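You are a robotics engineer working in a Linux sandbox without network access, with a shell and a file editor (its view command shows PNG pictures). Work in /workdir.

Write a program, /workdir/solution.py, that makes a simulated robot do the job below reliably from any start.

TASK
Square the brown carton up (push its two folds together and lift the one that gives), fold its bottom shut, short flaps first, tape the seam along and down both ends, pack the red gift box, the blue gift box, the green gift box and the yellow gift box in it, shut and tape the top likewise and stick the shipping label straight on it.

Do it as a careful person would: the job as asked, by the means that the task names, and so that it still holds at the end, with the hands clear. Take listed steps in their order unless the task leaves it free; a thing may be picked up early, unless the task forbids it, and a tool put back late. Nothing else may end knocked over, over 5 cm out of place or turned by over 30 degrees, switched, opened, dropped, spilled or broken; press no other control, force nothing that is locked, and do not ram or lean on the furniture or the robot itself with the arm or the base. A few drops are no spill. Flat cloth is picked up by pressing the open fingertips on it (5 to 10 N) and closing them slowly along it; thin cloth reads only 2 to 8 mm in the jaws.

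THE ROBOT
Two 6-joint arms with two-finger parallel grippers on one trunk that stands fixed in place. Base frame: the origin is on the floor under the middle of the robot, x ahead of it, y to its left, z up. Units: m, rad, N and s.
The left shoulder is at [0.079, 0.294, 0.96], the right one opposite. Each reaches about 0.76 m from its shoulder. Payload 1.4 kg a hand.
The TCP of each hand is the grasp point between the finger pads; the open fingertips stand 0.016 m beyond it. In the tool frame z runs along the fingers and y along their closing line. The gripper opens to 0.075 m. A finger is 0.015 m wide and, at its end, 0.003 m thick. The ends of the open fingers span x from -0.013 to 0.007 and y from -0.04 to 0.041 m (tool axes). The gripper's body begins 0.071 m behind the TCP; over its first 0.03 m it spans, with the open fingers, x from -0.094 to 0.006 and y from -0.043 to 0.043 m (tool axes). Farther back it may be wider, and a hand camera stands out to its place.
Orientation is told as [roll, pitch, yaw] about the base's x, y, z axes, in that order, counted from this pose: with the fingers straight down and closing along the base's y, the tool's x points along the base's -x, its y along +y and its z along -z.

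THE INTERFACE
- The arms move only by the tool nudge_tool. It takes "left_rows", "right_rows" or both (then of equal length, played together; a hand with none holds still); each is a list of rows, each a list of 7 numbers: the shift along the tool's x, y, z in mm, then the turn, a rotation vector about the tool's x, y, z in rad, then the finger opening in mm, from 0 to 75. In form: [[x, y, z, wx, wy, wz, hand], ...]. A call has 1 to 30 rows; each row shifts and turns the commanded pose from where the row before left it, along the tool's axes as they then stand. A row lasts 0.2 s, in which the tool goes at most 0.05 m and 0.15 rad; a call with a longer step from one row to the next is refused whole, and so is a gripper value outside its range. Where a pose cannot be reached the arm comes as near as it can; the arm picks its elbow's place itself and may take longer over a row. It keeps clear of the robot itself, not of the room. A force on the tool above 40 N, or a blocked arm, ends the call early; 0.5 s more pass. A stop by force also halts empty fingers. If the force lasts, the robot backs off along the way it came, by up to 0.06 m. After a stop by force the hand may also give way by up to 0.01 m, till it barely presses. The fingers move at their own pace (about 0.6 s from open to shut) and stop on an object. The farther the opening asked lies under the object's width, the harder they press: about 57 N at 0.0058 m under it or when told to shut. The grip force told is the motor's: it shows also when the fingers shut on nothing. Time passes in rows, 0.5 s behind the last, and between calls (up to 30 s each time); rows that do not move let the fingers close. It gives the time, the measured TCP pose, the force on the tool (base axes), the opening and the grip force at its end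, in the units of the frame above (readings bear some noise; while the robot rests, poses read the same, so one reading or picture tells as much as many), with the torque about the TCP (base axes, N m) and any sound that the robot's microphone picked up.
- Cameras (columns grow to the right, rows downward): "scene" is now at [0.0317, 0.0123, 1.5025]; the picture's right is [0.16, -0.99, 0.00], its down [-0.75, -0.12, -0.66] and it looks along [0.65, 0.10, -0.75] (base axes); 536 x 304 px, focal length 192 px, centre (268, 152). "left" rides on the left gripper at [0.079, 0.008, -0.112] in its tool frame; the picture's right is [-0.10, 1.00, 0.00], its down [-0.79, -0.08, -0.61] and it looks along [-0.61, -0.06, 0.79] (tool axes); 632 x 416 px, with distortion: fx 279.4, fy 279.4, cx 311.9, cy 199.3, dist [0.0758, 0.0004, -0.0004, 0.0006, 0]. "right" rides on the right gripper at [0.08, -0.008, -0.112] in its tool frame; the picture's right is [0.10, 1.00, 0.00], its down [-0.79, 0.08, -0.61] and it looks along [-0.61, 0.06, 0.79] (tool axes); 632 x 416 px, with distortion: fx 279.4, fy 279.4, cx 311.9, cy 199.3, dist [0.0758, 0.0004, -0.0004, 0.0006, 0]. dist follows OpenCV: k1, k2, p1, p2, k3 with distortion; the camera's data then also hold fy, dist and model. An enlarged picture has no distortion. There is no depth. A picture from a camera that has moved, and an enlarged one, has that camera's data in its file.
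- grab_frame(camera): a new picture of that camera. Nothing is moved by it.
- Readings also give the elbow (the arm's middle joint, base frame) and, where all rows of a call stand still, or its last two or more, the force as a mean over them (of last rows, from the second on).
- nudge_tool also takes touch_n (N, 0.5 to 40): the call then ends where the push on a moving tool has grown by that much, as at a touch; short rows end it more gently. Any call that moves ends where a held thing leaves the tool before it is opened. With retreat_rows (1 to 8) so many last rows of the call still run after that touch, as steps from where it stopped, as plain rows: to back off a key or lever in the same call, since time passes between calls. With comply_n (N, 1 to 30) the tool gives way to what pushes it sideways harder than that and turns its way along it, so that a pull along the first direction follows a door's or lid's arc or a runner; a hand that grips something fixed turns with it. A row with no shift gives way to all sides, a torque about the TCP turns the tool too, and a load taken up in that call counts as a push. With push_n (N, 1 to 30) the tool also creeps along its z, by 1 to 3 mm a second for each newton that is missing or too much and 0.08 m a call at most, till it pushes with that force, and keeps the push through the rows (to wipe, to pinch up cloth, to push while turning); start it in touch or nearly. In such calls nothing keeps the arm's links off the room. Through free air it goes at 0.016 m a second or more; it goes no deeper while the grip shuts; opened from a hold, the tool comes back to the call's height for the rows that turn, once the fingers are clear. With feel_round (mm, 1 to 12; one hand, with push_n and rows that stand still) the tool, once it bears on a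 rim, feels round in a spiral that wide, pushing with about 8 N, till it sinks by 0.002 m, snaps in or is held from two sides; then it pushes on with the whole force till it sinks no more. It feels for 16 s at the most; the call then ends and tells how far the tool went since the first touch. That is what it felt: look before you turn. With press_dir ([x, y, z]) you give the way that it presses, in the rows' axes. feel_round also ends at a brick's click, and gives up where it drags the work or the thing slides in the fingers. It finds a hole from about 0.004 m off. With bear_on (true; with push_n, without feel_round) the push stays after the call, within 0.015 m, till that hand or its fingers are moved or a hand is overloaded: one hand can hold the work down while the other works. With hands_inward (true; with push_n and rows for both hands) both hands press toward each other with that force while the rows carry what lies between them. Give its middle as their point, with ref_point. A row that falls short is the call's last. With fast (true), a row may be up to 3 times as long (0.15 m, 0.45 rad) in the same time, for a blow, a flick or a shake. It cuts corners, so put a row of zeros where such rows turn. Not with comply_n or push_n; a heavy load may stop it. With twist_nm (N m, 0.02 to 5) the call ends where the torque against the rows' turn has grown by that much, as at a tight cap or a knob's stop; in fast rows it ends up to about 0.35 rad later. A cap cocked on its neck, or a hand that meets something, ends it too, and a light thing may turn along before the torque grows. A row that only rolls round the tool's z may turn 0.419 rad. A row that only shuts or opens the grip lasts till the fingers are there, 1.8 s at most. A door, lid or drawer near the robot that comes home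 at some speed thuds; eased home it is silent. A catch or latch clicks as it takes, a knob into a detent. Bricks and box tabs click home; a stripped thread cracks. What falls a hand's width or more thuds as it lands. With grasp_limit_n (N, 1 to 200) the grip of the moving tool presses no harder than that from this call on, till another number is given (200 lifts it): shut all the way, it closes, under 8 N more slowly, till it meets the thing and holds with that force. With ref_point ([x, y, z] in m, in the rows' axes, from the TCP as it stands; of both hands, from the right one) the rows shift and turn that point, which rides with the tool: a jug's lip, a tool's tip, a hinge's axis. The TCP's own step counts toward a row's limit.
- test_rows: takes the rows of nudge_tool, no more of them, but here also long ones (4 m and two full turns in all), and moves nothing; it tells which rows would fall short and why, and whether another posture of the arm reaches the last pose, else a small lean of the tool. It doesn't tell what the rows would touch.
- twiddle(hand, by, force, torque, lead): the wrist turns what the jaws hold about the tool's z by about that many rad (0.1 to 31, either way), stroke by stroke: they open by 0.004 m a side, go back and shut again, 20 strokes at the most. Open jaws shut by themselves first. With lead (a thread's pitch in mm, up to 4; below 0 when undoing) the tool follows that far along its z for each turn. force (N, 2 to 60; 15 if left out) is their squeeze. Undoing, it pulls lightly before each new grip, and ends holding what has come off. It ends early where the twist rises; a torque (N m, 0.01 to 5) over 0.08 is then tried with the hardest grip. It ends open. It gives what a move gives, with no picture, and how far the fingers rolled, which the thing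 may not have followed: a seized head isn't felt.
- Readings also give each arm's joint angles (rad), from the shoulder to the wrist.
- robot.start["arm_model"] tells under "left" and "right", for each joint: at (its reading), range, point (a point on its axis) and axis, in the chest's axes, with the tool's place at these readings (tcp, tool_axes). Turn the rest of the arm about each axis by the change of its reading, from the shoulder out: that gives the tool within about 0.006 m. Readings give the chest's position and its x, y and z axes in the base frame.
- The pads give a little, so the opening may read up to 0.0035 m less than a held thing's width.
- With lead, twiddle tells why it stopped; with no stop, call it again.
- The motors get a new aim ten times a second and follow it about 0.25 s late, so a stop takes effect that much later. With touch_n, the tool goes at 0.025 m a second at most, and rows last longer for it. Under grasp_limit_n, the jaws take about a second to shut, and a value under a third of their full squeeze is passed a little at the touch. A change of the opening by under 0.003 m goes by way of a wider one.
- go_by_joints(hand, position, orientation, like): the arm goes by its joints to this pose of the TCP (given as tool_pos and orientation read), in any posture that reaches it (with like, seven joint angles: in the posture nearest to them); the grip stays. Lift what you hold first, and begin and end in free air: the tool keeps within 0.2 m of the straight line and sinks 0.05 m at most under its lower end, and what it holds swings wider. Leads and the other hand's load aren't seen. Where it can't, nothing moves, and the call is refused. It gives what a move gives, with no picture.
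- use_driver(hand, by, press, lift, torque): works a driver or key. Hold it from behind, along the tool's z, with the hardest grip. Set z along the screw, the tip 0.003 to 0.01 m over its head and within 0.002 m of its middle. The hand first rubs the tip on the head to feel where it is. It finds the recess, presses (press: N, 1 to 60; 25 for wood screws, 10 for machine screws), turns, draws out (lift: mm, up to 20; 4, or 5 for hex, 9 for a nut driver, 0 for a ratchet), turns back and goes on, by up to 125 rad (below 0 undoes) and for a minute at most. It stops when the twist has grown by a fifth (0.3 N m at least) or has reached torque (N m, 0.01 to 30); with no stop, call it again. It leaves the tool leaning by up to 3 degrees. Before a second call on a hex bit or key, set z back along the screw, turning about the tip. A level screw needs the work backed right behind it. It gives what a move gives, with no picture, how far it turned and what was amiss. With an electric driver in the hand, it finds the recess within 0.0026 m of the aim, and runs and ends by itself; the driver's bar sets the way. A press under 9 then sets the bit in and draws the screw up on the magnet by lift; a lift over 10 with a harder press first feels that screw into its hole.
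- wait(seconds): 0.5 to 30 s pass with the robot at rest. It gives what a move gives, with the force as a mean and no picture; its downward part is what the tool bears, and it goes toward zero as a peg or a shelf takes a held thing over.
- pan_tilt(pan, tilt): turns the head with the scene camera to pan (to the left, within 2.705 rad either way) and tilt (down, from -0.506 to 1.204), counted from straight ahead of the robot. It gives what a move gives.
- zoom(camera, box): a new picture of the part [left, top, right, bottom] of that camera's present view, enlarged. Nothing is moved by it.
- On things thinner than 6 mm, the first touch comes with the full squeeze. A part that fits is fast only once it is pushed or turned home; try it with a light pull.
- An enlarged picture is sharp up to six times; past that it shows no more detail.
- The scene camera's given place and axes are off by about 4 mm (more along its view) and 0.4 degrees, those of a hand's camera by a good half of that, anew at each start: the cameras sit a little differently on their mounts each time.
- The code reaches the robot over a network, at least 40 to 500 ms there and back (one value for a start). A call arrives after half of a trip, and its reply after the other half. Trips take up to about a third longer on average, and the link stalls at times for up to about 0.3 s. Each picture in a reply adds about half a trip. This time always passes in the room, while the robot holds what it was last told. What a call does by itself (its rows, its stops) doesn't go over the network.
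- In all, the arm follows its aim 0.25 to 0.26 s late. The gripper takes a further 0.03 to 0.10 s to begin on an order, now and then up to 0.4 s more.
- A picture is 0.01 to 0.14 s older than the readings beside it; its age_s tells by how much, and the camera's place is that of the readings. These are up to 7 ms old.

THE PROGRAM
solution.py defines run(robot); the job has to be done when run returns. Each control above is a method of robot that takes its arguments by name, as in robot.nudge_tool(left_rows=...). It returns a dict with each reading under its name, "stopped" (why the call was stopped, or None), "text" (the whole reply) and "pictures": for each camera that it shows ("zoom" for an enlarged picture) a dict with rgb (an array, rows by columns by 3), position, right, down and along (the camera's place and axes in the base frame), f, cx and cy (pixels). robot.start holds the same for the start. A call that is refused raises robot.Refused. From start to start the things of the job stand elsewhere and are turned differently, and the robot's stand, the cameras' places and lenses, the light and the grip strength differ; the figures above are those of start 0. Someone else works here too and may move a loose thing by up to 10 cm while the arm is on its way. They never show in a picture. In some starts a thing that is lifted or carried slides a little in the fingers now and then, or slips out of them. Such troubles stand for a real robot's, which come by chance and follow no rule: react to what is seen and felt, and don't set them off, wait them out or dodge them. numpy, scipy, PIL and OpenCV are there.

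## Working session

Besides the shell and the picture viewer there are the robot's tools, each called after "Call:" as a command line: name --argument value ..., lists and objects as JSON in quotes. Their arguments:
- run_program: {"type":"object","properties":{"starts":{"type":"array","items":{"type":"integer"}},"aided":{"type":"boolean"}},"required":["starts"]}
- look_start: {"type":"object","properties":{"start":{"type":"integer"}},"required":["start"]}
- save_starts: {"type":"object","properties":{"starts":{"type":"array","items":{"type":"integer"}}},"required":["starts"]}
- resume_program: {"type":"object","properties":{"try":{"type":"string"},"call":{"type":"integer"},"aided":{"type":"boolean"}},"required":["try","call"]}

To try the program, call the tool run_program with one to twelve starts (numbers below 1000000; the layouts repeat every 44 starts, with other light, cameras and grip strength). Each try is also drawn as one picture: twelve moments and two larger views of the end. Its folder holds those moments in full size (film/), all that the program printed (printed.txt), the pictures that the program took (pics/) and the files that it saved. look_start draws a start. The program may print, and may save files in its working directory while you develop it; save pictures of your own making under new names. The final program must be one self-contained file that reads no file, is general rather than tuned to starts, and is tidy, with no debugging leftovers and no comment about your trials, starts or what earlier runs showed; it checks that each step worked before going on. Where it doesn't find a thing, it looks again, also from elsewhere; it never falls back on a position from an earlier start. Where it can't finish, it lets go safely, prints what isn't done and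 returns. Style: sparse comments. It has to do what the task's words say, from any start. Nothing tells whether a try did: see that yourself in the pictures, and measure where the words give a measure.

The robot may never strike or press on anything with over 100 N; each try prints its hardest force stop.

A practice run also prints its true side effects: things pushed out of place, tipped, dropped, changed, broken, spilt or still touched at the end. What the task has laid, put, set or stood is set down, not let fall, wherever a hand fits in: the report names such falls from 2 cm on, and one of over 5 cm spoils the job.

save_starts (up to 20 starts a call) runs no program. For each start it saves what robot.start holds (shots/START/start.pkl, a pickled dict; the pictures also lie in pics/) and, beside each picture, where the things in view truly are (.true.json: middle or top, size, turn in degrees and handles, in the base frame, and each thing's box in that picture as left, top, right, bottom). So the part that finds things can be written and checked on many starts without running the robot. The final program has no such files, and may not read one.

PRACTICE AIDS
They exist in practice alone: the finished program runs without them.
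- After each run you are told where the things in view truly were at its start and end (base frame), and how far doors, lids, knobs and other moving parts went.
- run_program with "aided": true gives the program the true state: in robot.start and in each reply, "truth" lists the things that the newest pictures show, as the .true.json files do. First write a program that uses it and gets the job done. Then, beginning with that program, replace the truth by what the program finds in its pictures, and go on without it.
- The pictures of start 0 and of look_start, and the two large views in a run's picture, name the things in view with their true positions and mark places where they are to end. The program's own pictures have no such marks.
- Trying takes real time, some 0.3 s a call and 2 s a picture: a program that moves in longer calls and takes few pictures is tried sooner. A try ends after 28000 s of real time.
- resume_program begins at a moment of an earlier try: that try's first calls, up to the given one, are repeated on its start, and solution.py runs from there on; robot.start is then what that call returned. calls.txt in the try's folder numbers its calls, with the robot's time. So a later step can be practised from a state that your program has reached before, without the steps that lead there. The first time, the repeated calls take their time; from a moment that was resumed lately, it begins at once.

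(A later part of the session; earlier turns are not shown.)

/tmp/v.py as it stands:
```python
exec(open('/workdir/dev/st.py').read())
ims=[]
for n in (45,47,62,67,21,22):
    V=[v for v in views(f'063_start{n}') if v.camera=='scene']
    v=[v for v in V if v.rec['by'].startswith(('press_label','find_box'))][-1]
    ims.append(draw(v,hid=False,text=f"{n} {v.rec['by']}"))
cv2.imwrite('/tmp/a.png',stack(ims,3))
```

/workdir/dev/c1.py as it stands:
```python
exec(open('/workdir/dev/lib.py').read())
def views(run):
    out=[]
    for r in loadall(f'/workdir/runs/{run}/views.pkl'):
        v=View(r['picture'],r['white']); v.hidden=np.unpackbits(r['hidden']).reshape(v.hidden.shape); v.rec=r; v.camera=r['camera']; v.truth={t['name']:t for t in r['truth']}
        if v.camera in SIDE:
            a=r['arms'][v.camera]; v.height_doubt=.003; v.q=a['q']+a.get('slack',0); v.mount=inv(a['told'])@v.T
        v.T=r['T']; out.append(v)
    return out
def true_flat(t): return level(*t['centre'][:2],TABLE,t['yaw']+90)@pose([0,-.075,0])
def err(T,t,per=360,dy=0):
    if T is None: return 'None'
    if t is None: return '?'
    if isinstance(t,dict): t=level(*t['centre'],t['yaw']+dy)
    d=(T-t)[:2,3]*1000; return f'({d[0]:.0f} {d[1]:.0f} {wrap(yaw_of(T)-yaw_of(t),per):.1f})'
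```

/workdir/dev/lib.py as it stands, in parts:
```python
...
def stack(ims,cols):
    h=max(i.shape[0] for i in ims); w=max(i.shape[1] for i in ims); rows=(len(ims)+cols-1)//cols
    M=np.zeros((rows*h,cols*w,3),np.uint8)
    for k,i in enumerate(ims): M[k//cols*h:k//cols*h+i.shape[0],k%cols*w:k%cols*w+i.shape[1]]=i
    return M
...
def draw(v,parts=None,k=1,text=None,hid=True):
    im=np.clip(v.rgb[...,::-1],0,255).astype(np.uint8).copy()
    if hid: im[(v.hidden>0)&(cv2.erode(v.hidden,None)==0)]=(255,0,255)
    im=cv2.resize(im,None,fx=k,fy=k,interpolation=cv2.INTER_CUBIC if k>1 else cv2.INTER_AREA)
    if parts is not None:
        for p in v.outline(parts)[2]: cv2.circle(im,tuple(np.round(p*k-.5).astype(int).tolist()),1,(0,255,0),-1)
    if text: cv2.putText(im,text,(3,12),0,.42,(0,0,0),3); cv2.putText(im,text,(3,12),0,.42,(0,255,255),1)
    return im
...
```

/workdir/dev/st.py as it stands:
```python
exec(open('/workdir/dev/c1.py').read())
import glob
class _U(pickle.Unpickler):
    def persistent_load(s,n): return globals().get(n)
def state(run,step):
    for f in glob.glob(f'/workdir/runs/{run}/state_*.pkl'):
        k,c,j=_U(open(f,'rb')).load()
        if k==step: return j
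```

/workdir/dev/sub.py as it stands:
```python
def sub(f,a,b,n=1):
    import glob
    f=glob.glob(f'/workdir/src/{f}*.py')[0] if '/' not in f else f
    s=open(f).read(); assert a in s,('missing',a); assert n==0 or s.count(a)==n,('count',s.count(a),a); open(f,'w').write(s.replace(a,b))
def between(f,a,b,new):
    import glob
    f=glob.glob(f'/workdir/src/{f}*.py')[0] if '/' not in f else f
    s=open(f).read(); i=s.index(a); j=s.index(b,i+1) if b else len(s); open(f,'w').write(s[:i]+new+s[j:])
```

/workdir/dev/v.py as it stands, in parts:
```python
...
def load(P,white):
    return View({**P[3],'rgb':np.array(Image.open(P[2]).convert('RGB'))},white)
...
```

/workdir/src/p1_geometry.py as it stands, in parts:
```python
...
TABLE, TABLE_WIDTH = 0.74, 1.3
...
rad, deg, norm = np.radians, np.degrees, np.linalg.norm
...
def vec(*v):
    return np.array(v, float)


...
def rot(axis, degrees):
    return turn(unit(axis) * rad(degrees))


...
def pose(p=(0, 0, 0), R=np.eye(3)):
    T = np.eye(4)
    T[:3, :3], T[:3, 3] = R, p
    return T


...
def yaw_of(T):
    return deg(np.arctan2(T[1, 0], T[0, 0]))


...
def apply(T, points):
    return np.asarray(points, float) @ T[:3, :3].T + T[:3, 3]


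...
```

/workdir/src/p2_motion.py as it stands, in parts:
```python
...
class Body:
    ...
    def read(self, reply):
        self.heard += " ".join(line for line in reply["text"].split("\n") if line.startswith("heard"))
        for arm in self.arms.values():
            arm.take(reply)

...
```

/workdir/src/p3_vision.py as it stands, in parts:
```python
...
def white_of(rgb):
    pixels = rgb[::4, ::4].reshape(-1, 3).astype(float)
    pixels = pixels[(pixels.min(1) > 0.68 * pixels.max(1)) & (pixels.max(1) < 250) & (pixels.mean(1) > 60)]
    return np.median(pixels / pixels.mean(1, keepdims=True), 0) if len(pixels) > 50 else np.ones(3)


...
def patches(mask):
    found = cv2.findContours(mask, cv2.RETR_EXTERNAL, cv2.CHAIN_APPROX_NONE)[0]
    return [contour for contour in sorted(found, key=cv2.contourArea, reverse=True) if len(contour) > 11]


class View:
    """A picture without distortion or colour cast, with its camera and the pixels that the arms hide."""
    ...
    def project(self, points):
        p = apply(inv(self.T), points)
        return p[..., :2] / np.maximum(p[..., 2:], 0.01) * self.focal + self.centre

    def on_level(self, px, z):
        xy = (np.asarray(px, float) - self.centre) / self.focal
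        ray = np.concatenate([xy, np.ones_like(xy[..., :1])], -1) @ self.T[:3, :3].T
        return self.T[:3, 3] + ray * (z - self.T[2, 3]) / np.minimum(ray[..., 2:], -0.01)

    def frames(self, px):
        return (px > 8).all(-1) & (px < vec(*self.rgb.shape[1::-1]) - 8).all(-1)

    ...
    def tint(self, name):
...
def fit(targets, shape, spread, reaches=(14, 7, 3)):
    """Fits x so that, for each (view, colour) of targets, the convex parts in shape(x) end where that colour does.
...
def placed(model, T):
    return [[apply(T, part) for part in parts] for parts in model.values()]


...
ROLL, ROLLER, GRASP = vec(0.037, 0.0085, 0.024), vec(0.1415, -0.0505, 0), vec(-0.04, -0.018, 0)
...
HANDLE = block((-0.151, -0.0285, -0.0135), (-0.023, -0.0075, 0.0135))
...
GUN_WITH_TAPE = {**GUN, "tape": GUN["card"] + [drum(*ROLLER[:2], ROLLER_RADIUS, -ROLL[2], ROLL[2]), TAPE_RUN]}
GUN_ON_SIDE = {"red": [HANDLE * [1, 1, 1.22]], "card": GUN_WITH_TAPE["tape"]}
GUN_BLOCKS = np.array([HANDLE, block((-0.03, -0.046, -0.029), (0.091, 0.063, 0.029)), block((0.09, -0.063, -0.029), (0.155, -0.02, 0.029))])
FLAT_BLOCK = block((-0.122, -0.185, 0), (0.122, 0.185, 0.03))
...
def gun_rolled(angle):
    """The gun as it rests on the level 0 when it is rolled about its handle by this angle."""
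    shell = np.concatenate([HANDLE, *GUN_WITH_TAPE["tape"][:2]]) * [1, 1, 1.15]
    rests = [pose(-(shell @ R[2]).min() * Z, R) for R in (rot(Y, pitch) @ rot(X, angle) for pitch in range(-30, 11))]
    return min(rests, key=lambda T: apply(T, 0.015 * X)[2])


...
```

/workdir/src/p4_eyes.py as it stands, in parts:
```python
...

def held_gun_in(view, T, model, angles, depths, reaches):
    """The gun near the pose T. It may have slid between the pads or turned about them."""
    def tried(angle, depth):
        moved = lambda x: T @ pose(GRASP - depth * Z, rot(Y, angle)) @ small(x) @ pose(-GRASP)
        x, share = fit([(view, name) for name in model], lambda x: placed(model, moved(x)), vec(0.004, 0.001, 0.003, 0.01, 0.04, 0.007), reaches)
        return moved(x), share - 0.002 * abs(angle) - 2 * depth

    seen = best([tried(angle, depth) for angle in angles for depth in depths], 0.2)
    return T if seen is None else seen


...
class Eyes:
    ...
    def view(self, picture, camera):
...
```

View /workdir/runs/087_start192/film.png

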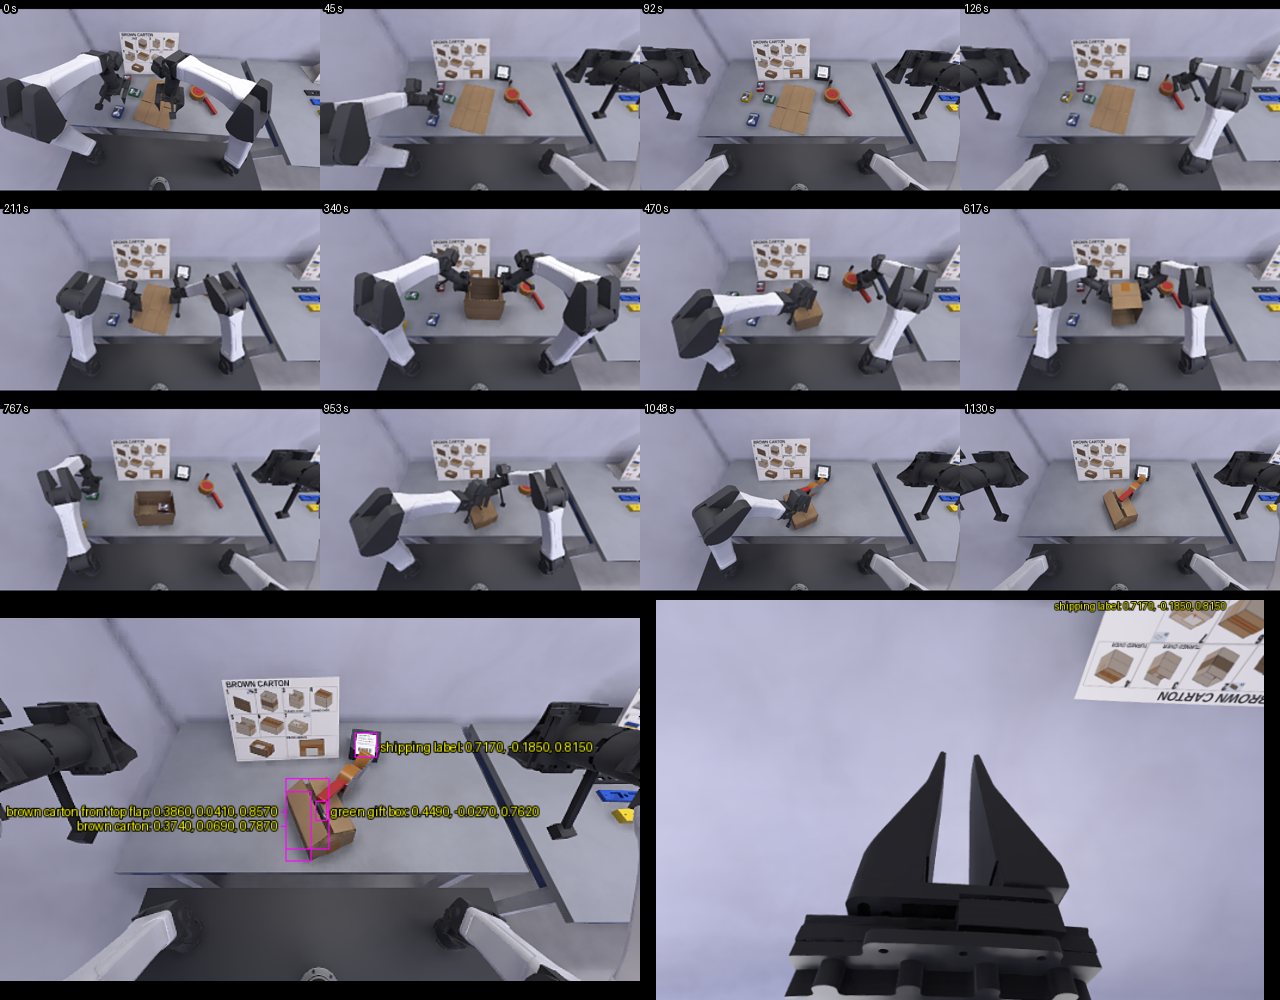

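```bash
cd /workdir; ls runs/087_start192; sed -n 470,520p runs/087_start192/calls.txt | tr '\n' ';'; echo; rm -f /tmp/a.png; python3 - <<'E'
import cv2,numpy as np
d='/workdir/runs/087_start192/pics/'
ims=[cv2.resize(cv2.imread(d+n),(536,340)) for n in ('537_right.png','547_zoom.png','561_right.png','563_zoom.png','566_zoom.png','583_zoom.png')]
cv2.imwrite('/tmp/a.png',np.vstack([np.hstack(ims[:3]),np.hstack(ims[3:])]))
E
grep -h -B1 -A1 "right hand): the held thing left" runs/0[5-8]*/notes.txt | grep -o "#[0-9]* [a-z_]*:" | awk '{print $2}' | paste - - | awk '{print $2}' | sort | uniq -c; ls runs/0[5-8]*/notes.txt | wc -l
```

```text
calls.txt
film
film.png
pics
printed.txt
solution.py
470 955.7 s nudge_tool;471 958.3 s nudge_tool;472 962.9 s nudge_tool;473 963.0 s zoom;474 963.3 s zoom;475 967.6 s nudge_tool;476 967.6 s grab_frame;477 969.8 s nudge_tool;478 971.9 s nudge_tool;479 973.3 s nudge_tool;480 974.7 s nudge_tool;481 976.3 s nudge_tool;482 978.6 s nudge_tool;483 984.0 s nudge_tool;484 988.9 s nudge_tool;485 989.0 s grab_frame;486 994.9 s nudge_tool;487 999.5 s nudge_tool;488 1002.3 s nudge_tool;489 1003.7 s nudge_tool;490 1005.0 s nudge_tool;491 1007.0 s nudge_tool;492 1009.0 s nudge_tool;493 1013.2 s nudge_tool;494 1013.2 s zoom;495 1013.4 s zoom;496 1017.2 s nudge_tool;497 1017.3 s grab_frame;498 1019.4 s nudge_tool;499 1021.5 s nudge_tool;500 1022.9 s nudge_tool;501 1024.3 s nudge_tool;502 1025.9 s nudge_tool;503 1028.3 s nudge_tool;504 1033.6 s nudge_tool;505 1037.0 s nudge_tool;506 1037.8 s go_by_joints;507 1038.6 s go_by_joints;508 1038.7 s grab_frame;509 1043.5 s nudge_tool;510 1043.6 s zoom;511 1044.7 s pan_tilt;512 1044.7 s grab_frame;513 1044.8 s zoom;514 1046.2 s pan_tilt;515 1046.3 s grab_frame;516 1046.4 s zoom;517 1046.5 s zoom;518 1047.9 s pan_tilt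;519 1048.0 s grab_frame;520 1049.4 s pan_tilt;
      1 after:
      3 lay_gun:
      1 park:
      1 put_gun_back:
      7 right_gun:
      3 take_gun:
      8 tape_seam:
160
```

View /tmp/a.png

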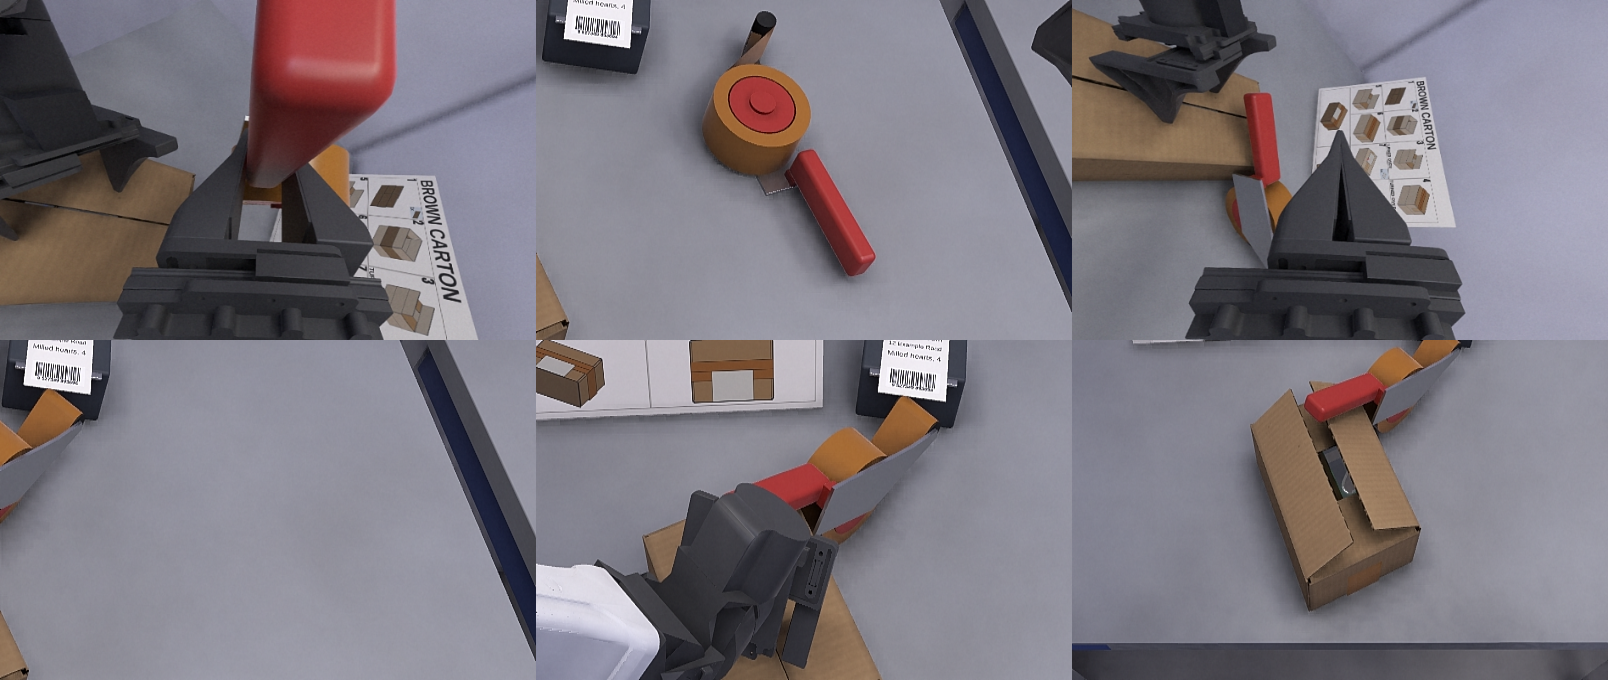

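```bash
cd /workdir; cat > /tmp/e.py <<'E'
exec(open('/workdir/dev/sub.py').read())
sub('p3','''GUN_BLOCKS = np.array(''','''GUN_SHELL = np.concatenate([HANDLE, *GUN_WITH_TAPE["tape"][:2]]) * [1, 1, 1.15]
GUN_BLOCKS = np.array(''')
sub('p3','''    shell = np.concatenate([HANDLE, *GUN_WITH_TAPE["tape"][:2]]) * [1, 1, 1.15]
    rests = [pose(-(shell @ R[2])''','''    rests = [pose(-(GUN_SHELL @ R[2])''')
sub('p4','''def held_gun_in(''','''def leaning_gun_in(view):
    """The gun with its head on the table and its handle up on something."""
    middle, masks = HANDLE.mean(0), [view.tint(name) for name in GUN_WITH_TAPE]

    def posed(x):
        R = rot(Z, x[2]) @ rot(Y, x[3]) @ rot(X, x[4])
        return pose(view.on_level(x[:2], TABLE - ((GUN_SHELL - middle) @ R[2]).min()), R) @ pose(-middle)

    def overlap(x):
        covers = map(view.cover, placed(GUN_WITH_TAPE, posed(x)))
        return np.prod([np.count_nonzero(cover & mask) / (1 + np.count_nonzero(cover | mask)) for cover, mask in zip(covers, masks)])

    def tried(start):
        x, share = fit([(view, name) for name in GUN_WITH_TAPE], lambda x: placed(GUN_WITH_TAPE, posed(start + x)), vec(30, 30, 15, 15, 20), (24, 14, 7, 3))
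        return posed(start + x), share * view.frames(view.project(apply(posed(start + x), GUN_BLOCKS[:2]))).all()

    starts = [np.r_[cv2.minAreaRect(handle)[0], angles] for handle in patches(masks[0])[:2]
              for angles in itertools.product(range(0, 360, 15), (15, 35, 55), range(0, 360, 45))]
    return best(map(tried, sorted(starts, key=overlap)[-10:]), 0.4)


def held_gun_in(''')
E
python3 /tmp/e.py; cat runs/087_start192/pics/566_zoom.json | head -c 600; echo; grep -n "def load\|json" dev/v.py | head; rm -f /tmp/a.png; cat > /tmp/t6.py <<'E'
exec(open('/workdir/dev/st.py').read())
import time
def pic(f):
    j=json.load(open(f[:-4]+'.json')); j['rgb']=cv2.imread(f)[...,::-1]; return j
d='/workdir/runs/087_start192/pics/'
w=white_of(pic(d+'577_scene.png')['rgb']); ims=[]
for n in (566,569,570,575,582,583,584):
    v=View(pic(d+f'{n}_zoom.png'),w); t=time.time()
    _b=best
    def best(f,l):
        f=sorted(f,key=lambda a:-a[1]); print([(round(float(s),2),round(yaw_of(T)),round(deg(np.arcsin(-T[2,0]))),round(deg(np.arctan2(*T[2,1:3])))) for T,s in f[:5]]); return f[0][0]
    T=leaning_gun_in(v); best=_b
    print(n,apply(T,GRASP),round(time.time()-t,1)); ims.append(draw(v,sum(placed(GUN_WITH_TAPE,T),[]),1))
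cv2.imwrite('/tmp/a.png',stack(ims[:6],3))
E
python3 /tmp/t6.py
```

```text
{"position": [0.0242, -0.0, 1.4919], "right": [-0.0007, -1.0, 0.0], "down": [-0.8406, 0.0006, -0.5416], "along": [0.5416, -0.0004, -0.8406], "f": 810.7, "cx": 222.9, "cy": 202.9, "age_s": 0.041}
7:        j=json.load(open(f[:-4]+'.json')); kind=f[:-4].split('_')[-1]; p=None
12:def load(P,white):
[(0.4, -47, 25, -90), (0.39, -48, 16, -56), (0.37, -41, 24, 126), (0.34, -28, 36, 132), (0.3, -41, 32, 100)]
566 [ 0.5256 -0.0473  0.8505] 1.2
[(0.43, -37, 29, 124), (0.42, -45, 20, 125), (0.37, -48, 15, -58), (0.37, -33, 34, -54), (0.35, -42, 21, -54)]
569 [ 0.5157 -0.0557  0.8756] 1.1
[(0.45, -39, 26, 125), (0.43, -47, 18, 126), (0.4, -48, 15, -57), (0.36, -33, 35, -58), (0.33, -52, 9, -58)]
570 [ 0.5202 -0.0538  0.8692] 1.2
[(0.49, -47, 25, -91), (0.41, -42, 22, -53), (0.39, -37, 33, -88), (0.37, -26, 34, 136), (0.37, -44, 19, 127)]
575 [ 0.5279 -0.0479  0.8505] 1.2
[(0.0, -49, 26, -107), (0.0, -35, 29, -130), (0.0, -39, 22, 129), (0.0, -42, 19, 126), (0.0, -53, 4, -54)]
582 [ 0.5199 -0.0507  0.8559] 1.0
[(0.0, -46, 26, -90), (0.0, -39, 25, 127), (0.0, -62, 8, -8), (0.0, -54, 3, -55), (0.0, -46, 12, 38)]
583 [ 0.5244 -0.0482  0.8522] 1.0
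[(0.0, -47, 26, -88), (0.0, -29, 42, -79), (0.0, -50, 23, 91), (0.0, -47, 26, -89), (0.0, -39, 23, 122)]
584 [ 0.5238 -0.0493  0.8523] 1.0
```

View /tmp/a.png

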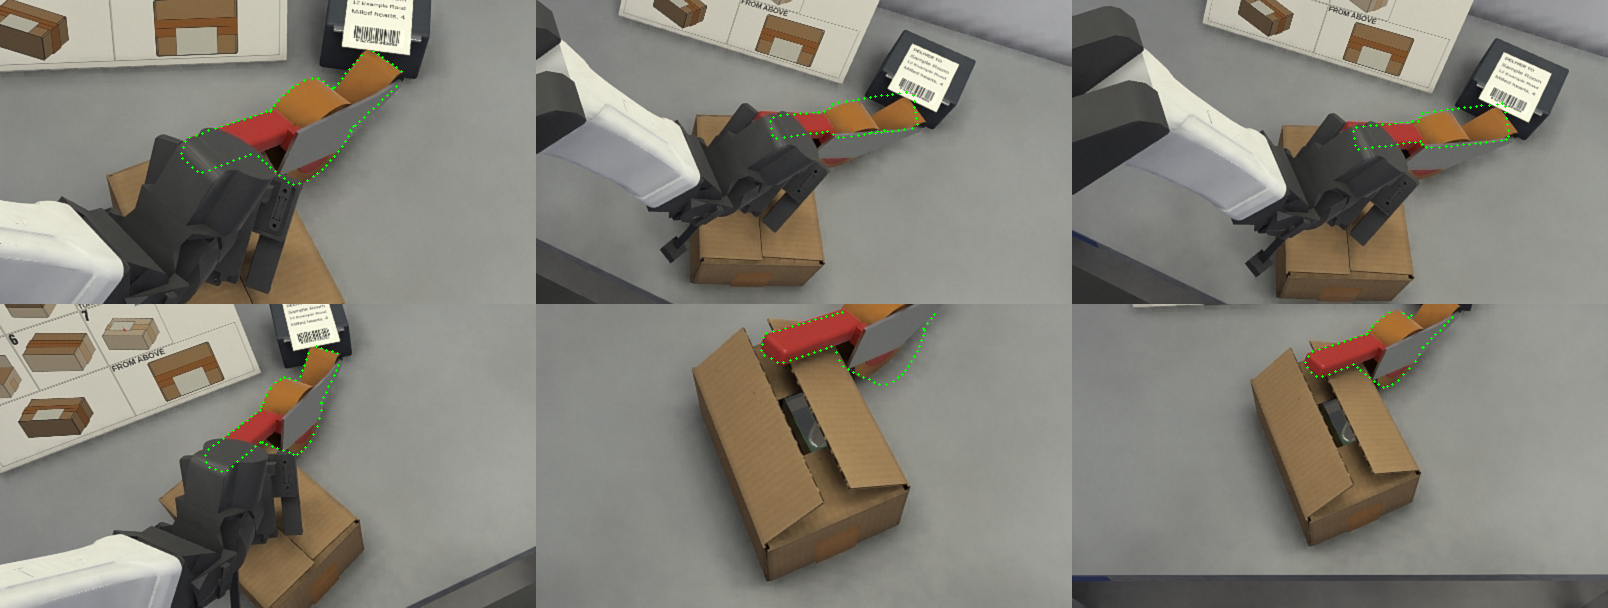

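```bash
cd /workdir && cmp solution.py solution_087.py && echo same; diff -r src src_bak_087 | head -80; rm -f /tmp/a.png; python3 dev/v.py 087 0 6
```

```text
same
diff -r src/p3_vision.py src_bak_087/p3_vision.py
184d183
< GUN_SHELL = np.concatenate([HANDLE, *GUN_WITH_TAPE["tape"][:2]]) * [1, 1, 1.15]
205c204,205
<     rests = [pose(-(GUN_SHELL @ R[2]).min() * Z, R) for R in (rot(Y, pitch) @ rot(X, angle) for pitch in range(-30, 11))]
---
>     shell = np.concatenate([HANDLE, *GUN_WITH_TAPE["tape"][:2]]) * [1, 1, 1.15]
>     rests = [pose(-(shell @ R[2]).min() * Z, R) for R in (rot(Y, pitch) @ rot(X, angle) for pitch in range(-30, 11))]
diff -r src/p4_eyes.py src_bak_087/p4_eyes.py
133,153d132
< def leaning_gun_in(view):
<     """The gun with its head on the table and its handle up on something."""
<     middle, masks = HANDLE.mean(0), [view.tint(name) for name in GUN_WITH_TAPE]
< 
<     def posed(x):
<         R = rot(Z, x[2]) @ rot(Y, x[3]) @ rot(X, x[4])
<         return pose(view.on_level(x[:2], TABLE - ((GUN_SHELL - middle) @ R[2]).min()), R) @ pose(-middle)
< 
<     def overlap(x):
<         covers = map(view.cover, placed(GUN_WITH_TAPE, posed(x)))
<         return np.prod([np.count_nonzero(cover & mask) / (1 + np.count_nonzero(cover | mask)) for cover, mask in zip(covers, masks)])
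< 
<     def tried(start):
<         x, share = fit([(view, name) for name in GUN_WITH_TAPE], lambda x: placed(GUN_WITH_TAPE, posed(start + x)), vec(30, 30, 15, 15, 20), (24, 14, 7, 3))
<         return posed(start + x), share * view.frames(view.project(apply(posed(start + x), GUN_BLOCKS[:2]))).all()
< 
<     starts = [np.r_[cv2.minAreaRect(handle)[0], angles] for handle in patches(masks[0])[:2]
<               for angles in itertools.product(range(0, 360, 15), (15, 35, 55), range(0, 360, 45))]
<     return best(map(tried, sorted(starts, key=overlap)[-10:]), 0.4)
< 
< 
```

View /tmp/a.png

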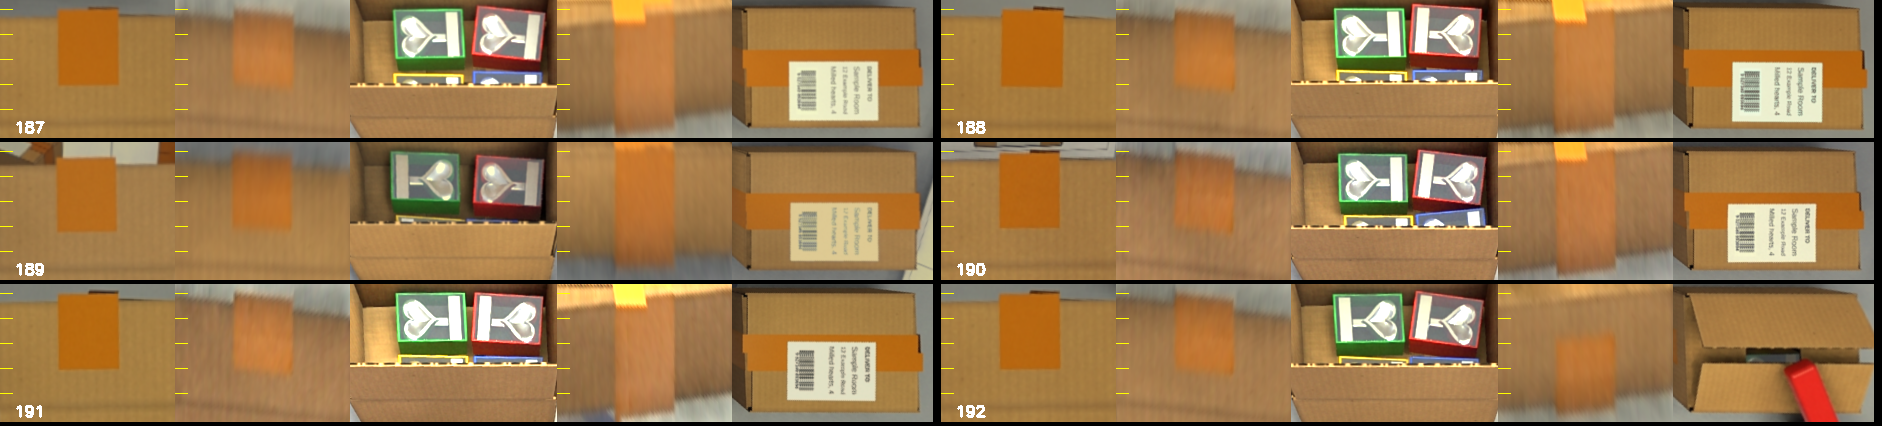

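```bash
cd /workdir && cat dev/v.py; ls; ls tries 2>/dev/null | tail -15
```

```text
# picture check of tries from the program's own pictures: python3 dev/v.py RUN [first last]
exec(open('/workdir/dev/lib.py').read())
from PIL import Image
def pics(d):
    out=[]
    for f in sorted(glob.glob(d+'/pics/*.png'),key=lambda f:int(os.path.basename(f).split('_')[0])):
        j=json.load(open(f[:-4]+'.json')); kind=f[:-4].split('_')[-1]; p=None
        if kind=='zoom':
            r=np.array(j['along'])+np.array(j['right'])*(268-j['cx'])/j['f']+np.array(j['down'])*(152-j['cy'])/j['f']; p=np.array(j['position'])+r*(.8-j['position'][2])/r[2]
        out.append((kind,p,f,j))
    return out
def load(P,white):
    return View({**P[3],'rgb':np.array(Image.open(P[2]).convert('RGB'))},white)
def face(v,B,o,a,b,la,lb,step=.0008):
    s,t=np.meshgrid(np.arange(-la,la,step),np.arange(-lb,lb,step))
    px=v.project(apply(B,o+s[...,None]*a+t[...,None]*b)); im=np.stack([sample(v.rgb[...,k],px) for k in (2,1,0)],-1)
    im=im*150/np.median(im[...,2]); g=im.mean(-1,keepdims=True)
    return np.clip(g+(im-g)*1.5,0,255).astype(np.uint8)
def marks(im):
    for k in range(5): cv2.line(im,(0,int((.0075+.02*k)/.0008)),(12,int((.0075+.02*k)/.0008)),(0,255,255),1)
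    return im
rows=[]
D=sorted(glob.glob(f'/workdir/runs/{sys.argv[1]}_start*'),key=lambda d:int(d.split('start')[1]))
if len(sys.argv)>2: D=D[int(sys.argv[2]):int(sys.argv[3])]
for d in D:
  try:
    P=pics(d); white=white_of(np.array(Image.open([p for p in P if p[0]=='scene'][0][2]).convert('RGB')))
    gun=[i for i,p in enumerate(P) if p[0]=='zoom' and p[1][1]<-.22 and p[3]['f']<900]
    left=[i for i,p in enumerate(P) if p[0]=='left']; right=[i for i,p in enumerate(P) if p[0]=='right']
    lastpick=max(left); g1=max(i for i in gun if i<lastpick); Zs=lambda i:[p for p in P[i+1:] if p[0]=='zoom' and abs(p[1][1])<.17 and p[3]['f']<1000]
    half,full=(load(p,white) for p in Zs(g1)[:2]); inside=load(Zs(lastpick)[1],white); end=load([p for p in P if p[0]=='zoom' and abs(p[1][1])<.17][-2],white)
    mid=lambda v,z:v.on_level([268,152],z)
    H=carton_in(half,[level(*mid(half,.8535)+dx*X,5)@pose(R=rot(Y,90)) for dx in (.02,.04)],SHUT,OPEN)[0]
    F=carton_in(full,[level(*mid(full,.84)[:2],UPRIGHT,15)],OPEN,SHUT)[0]
    E=carton_in(end,[level(*mid(end,UPRIGHT),21)],SHUT,SHUT)[0]
    I=carton_in(inside,[level(*mid(inside,.84)[:2],UPRIGHT,90)],OPEN,SHUT)[0]
    ims=[marks(face(half,H,-END*X,-Y,-Z,.07,.055)),marks(face(full,F,-END*X,-Y,Z,.07,.055)),face(inside,I,-.008*Z,-X,Y,.12,.08,.00116),marks(face(end,E,-END*X,-Y,-Z,.07,.055)),face(end,E,.0475*Z,X,-Y,.13,.09,.0013)]
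    row=np.hstack([cv2.resize(i,(i.shape[1],138)) for i in ims]); cv2.putText(row,d.split('start')[1],(14,132),0,.5,(255,255,255),2); rows.append(np.pad(row,((0,4),(0,8),(0,0))))
  except Exception as e: print(d,repr(e),e.__traceback__.tb_lineno)
cv2.imwrite('/tmp/a.png',stack(rows,2))
dev
m.png
m2.png
pics
runs
shots
solution.py
solution_069.py
solution_079.py
solution_087.py
src
src_bak_047
src_bak_055
src_bak_059
src_bak_063
src_bak_069
src_bak_079
src_bak_087
start0
```

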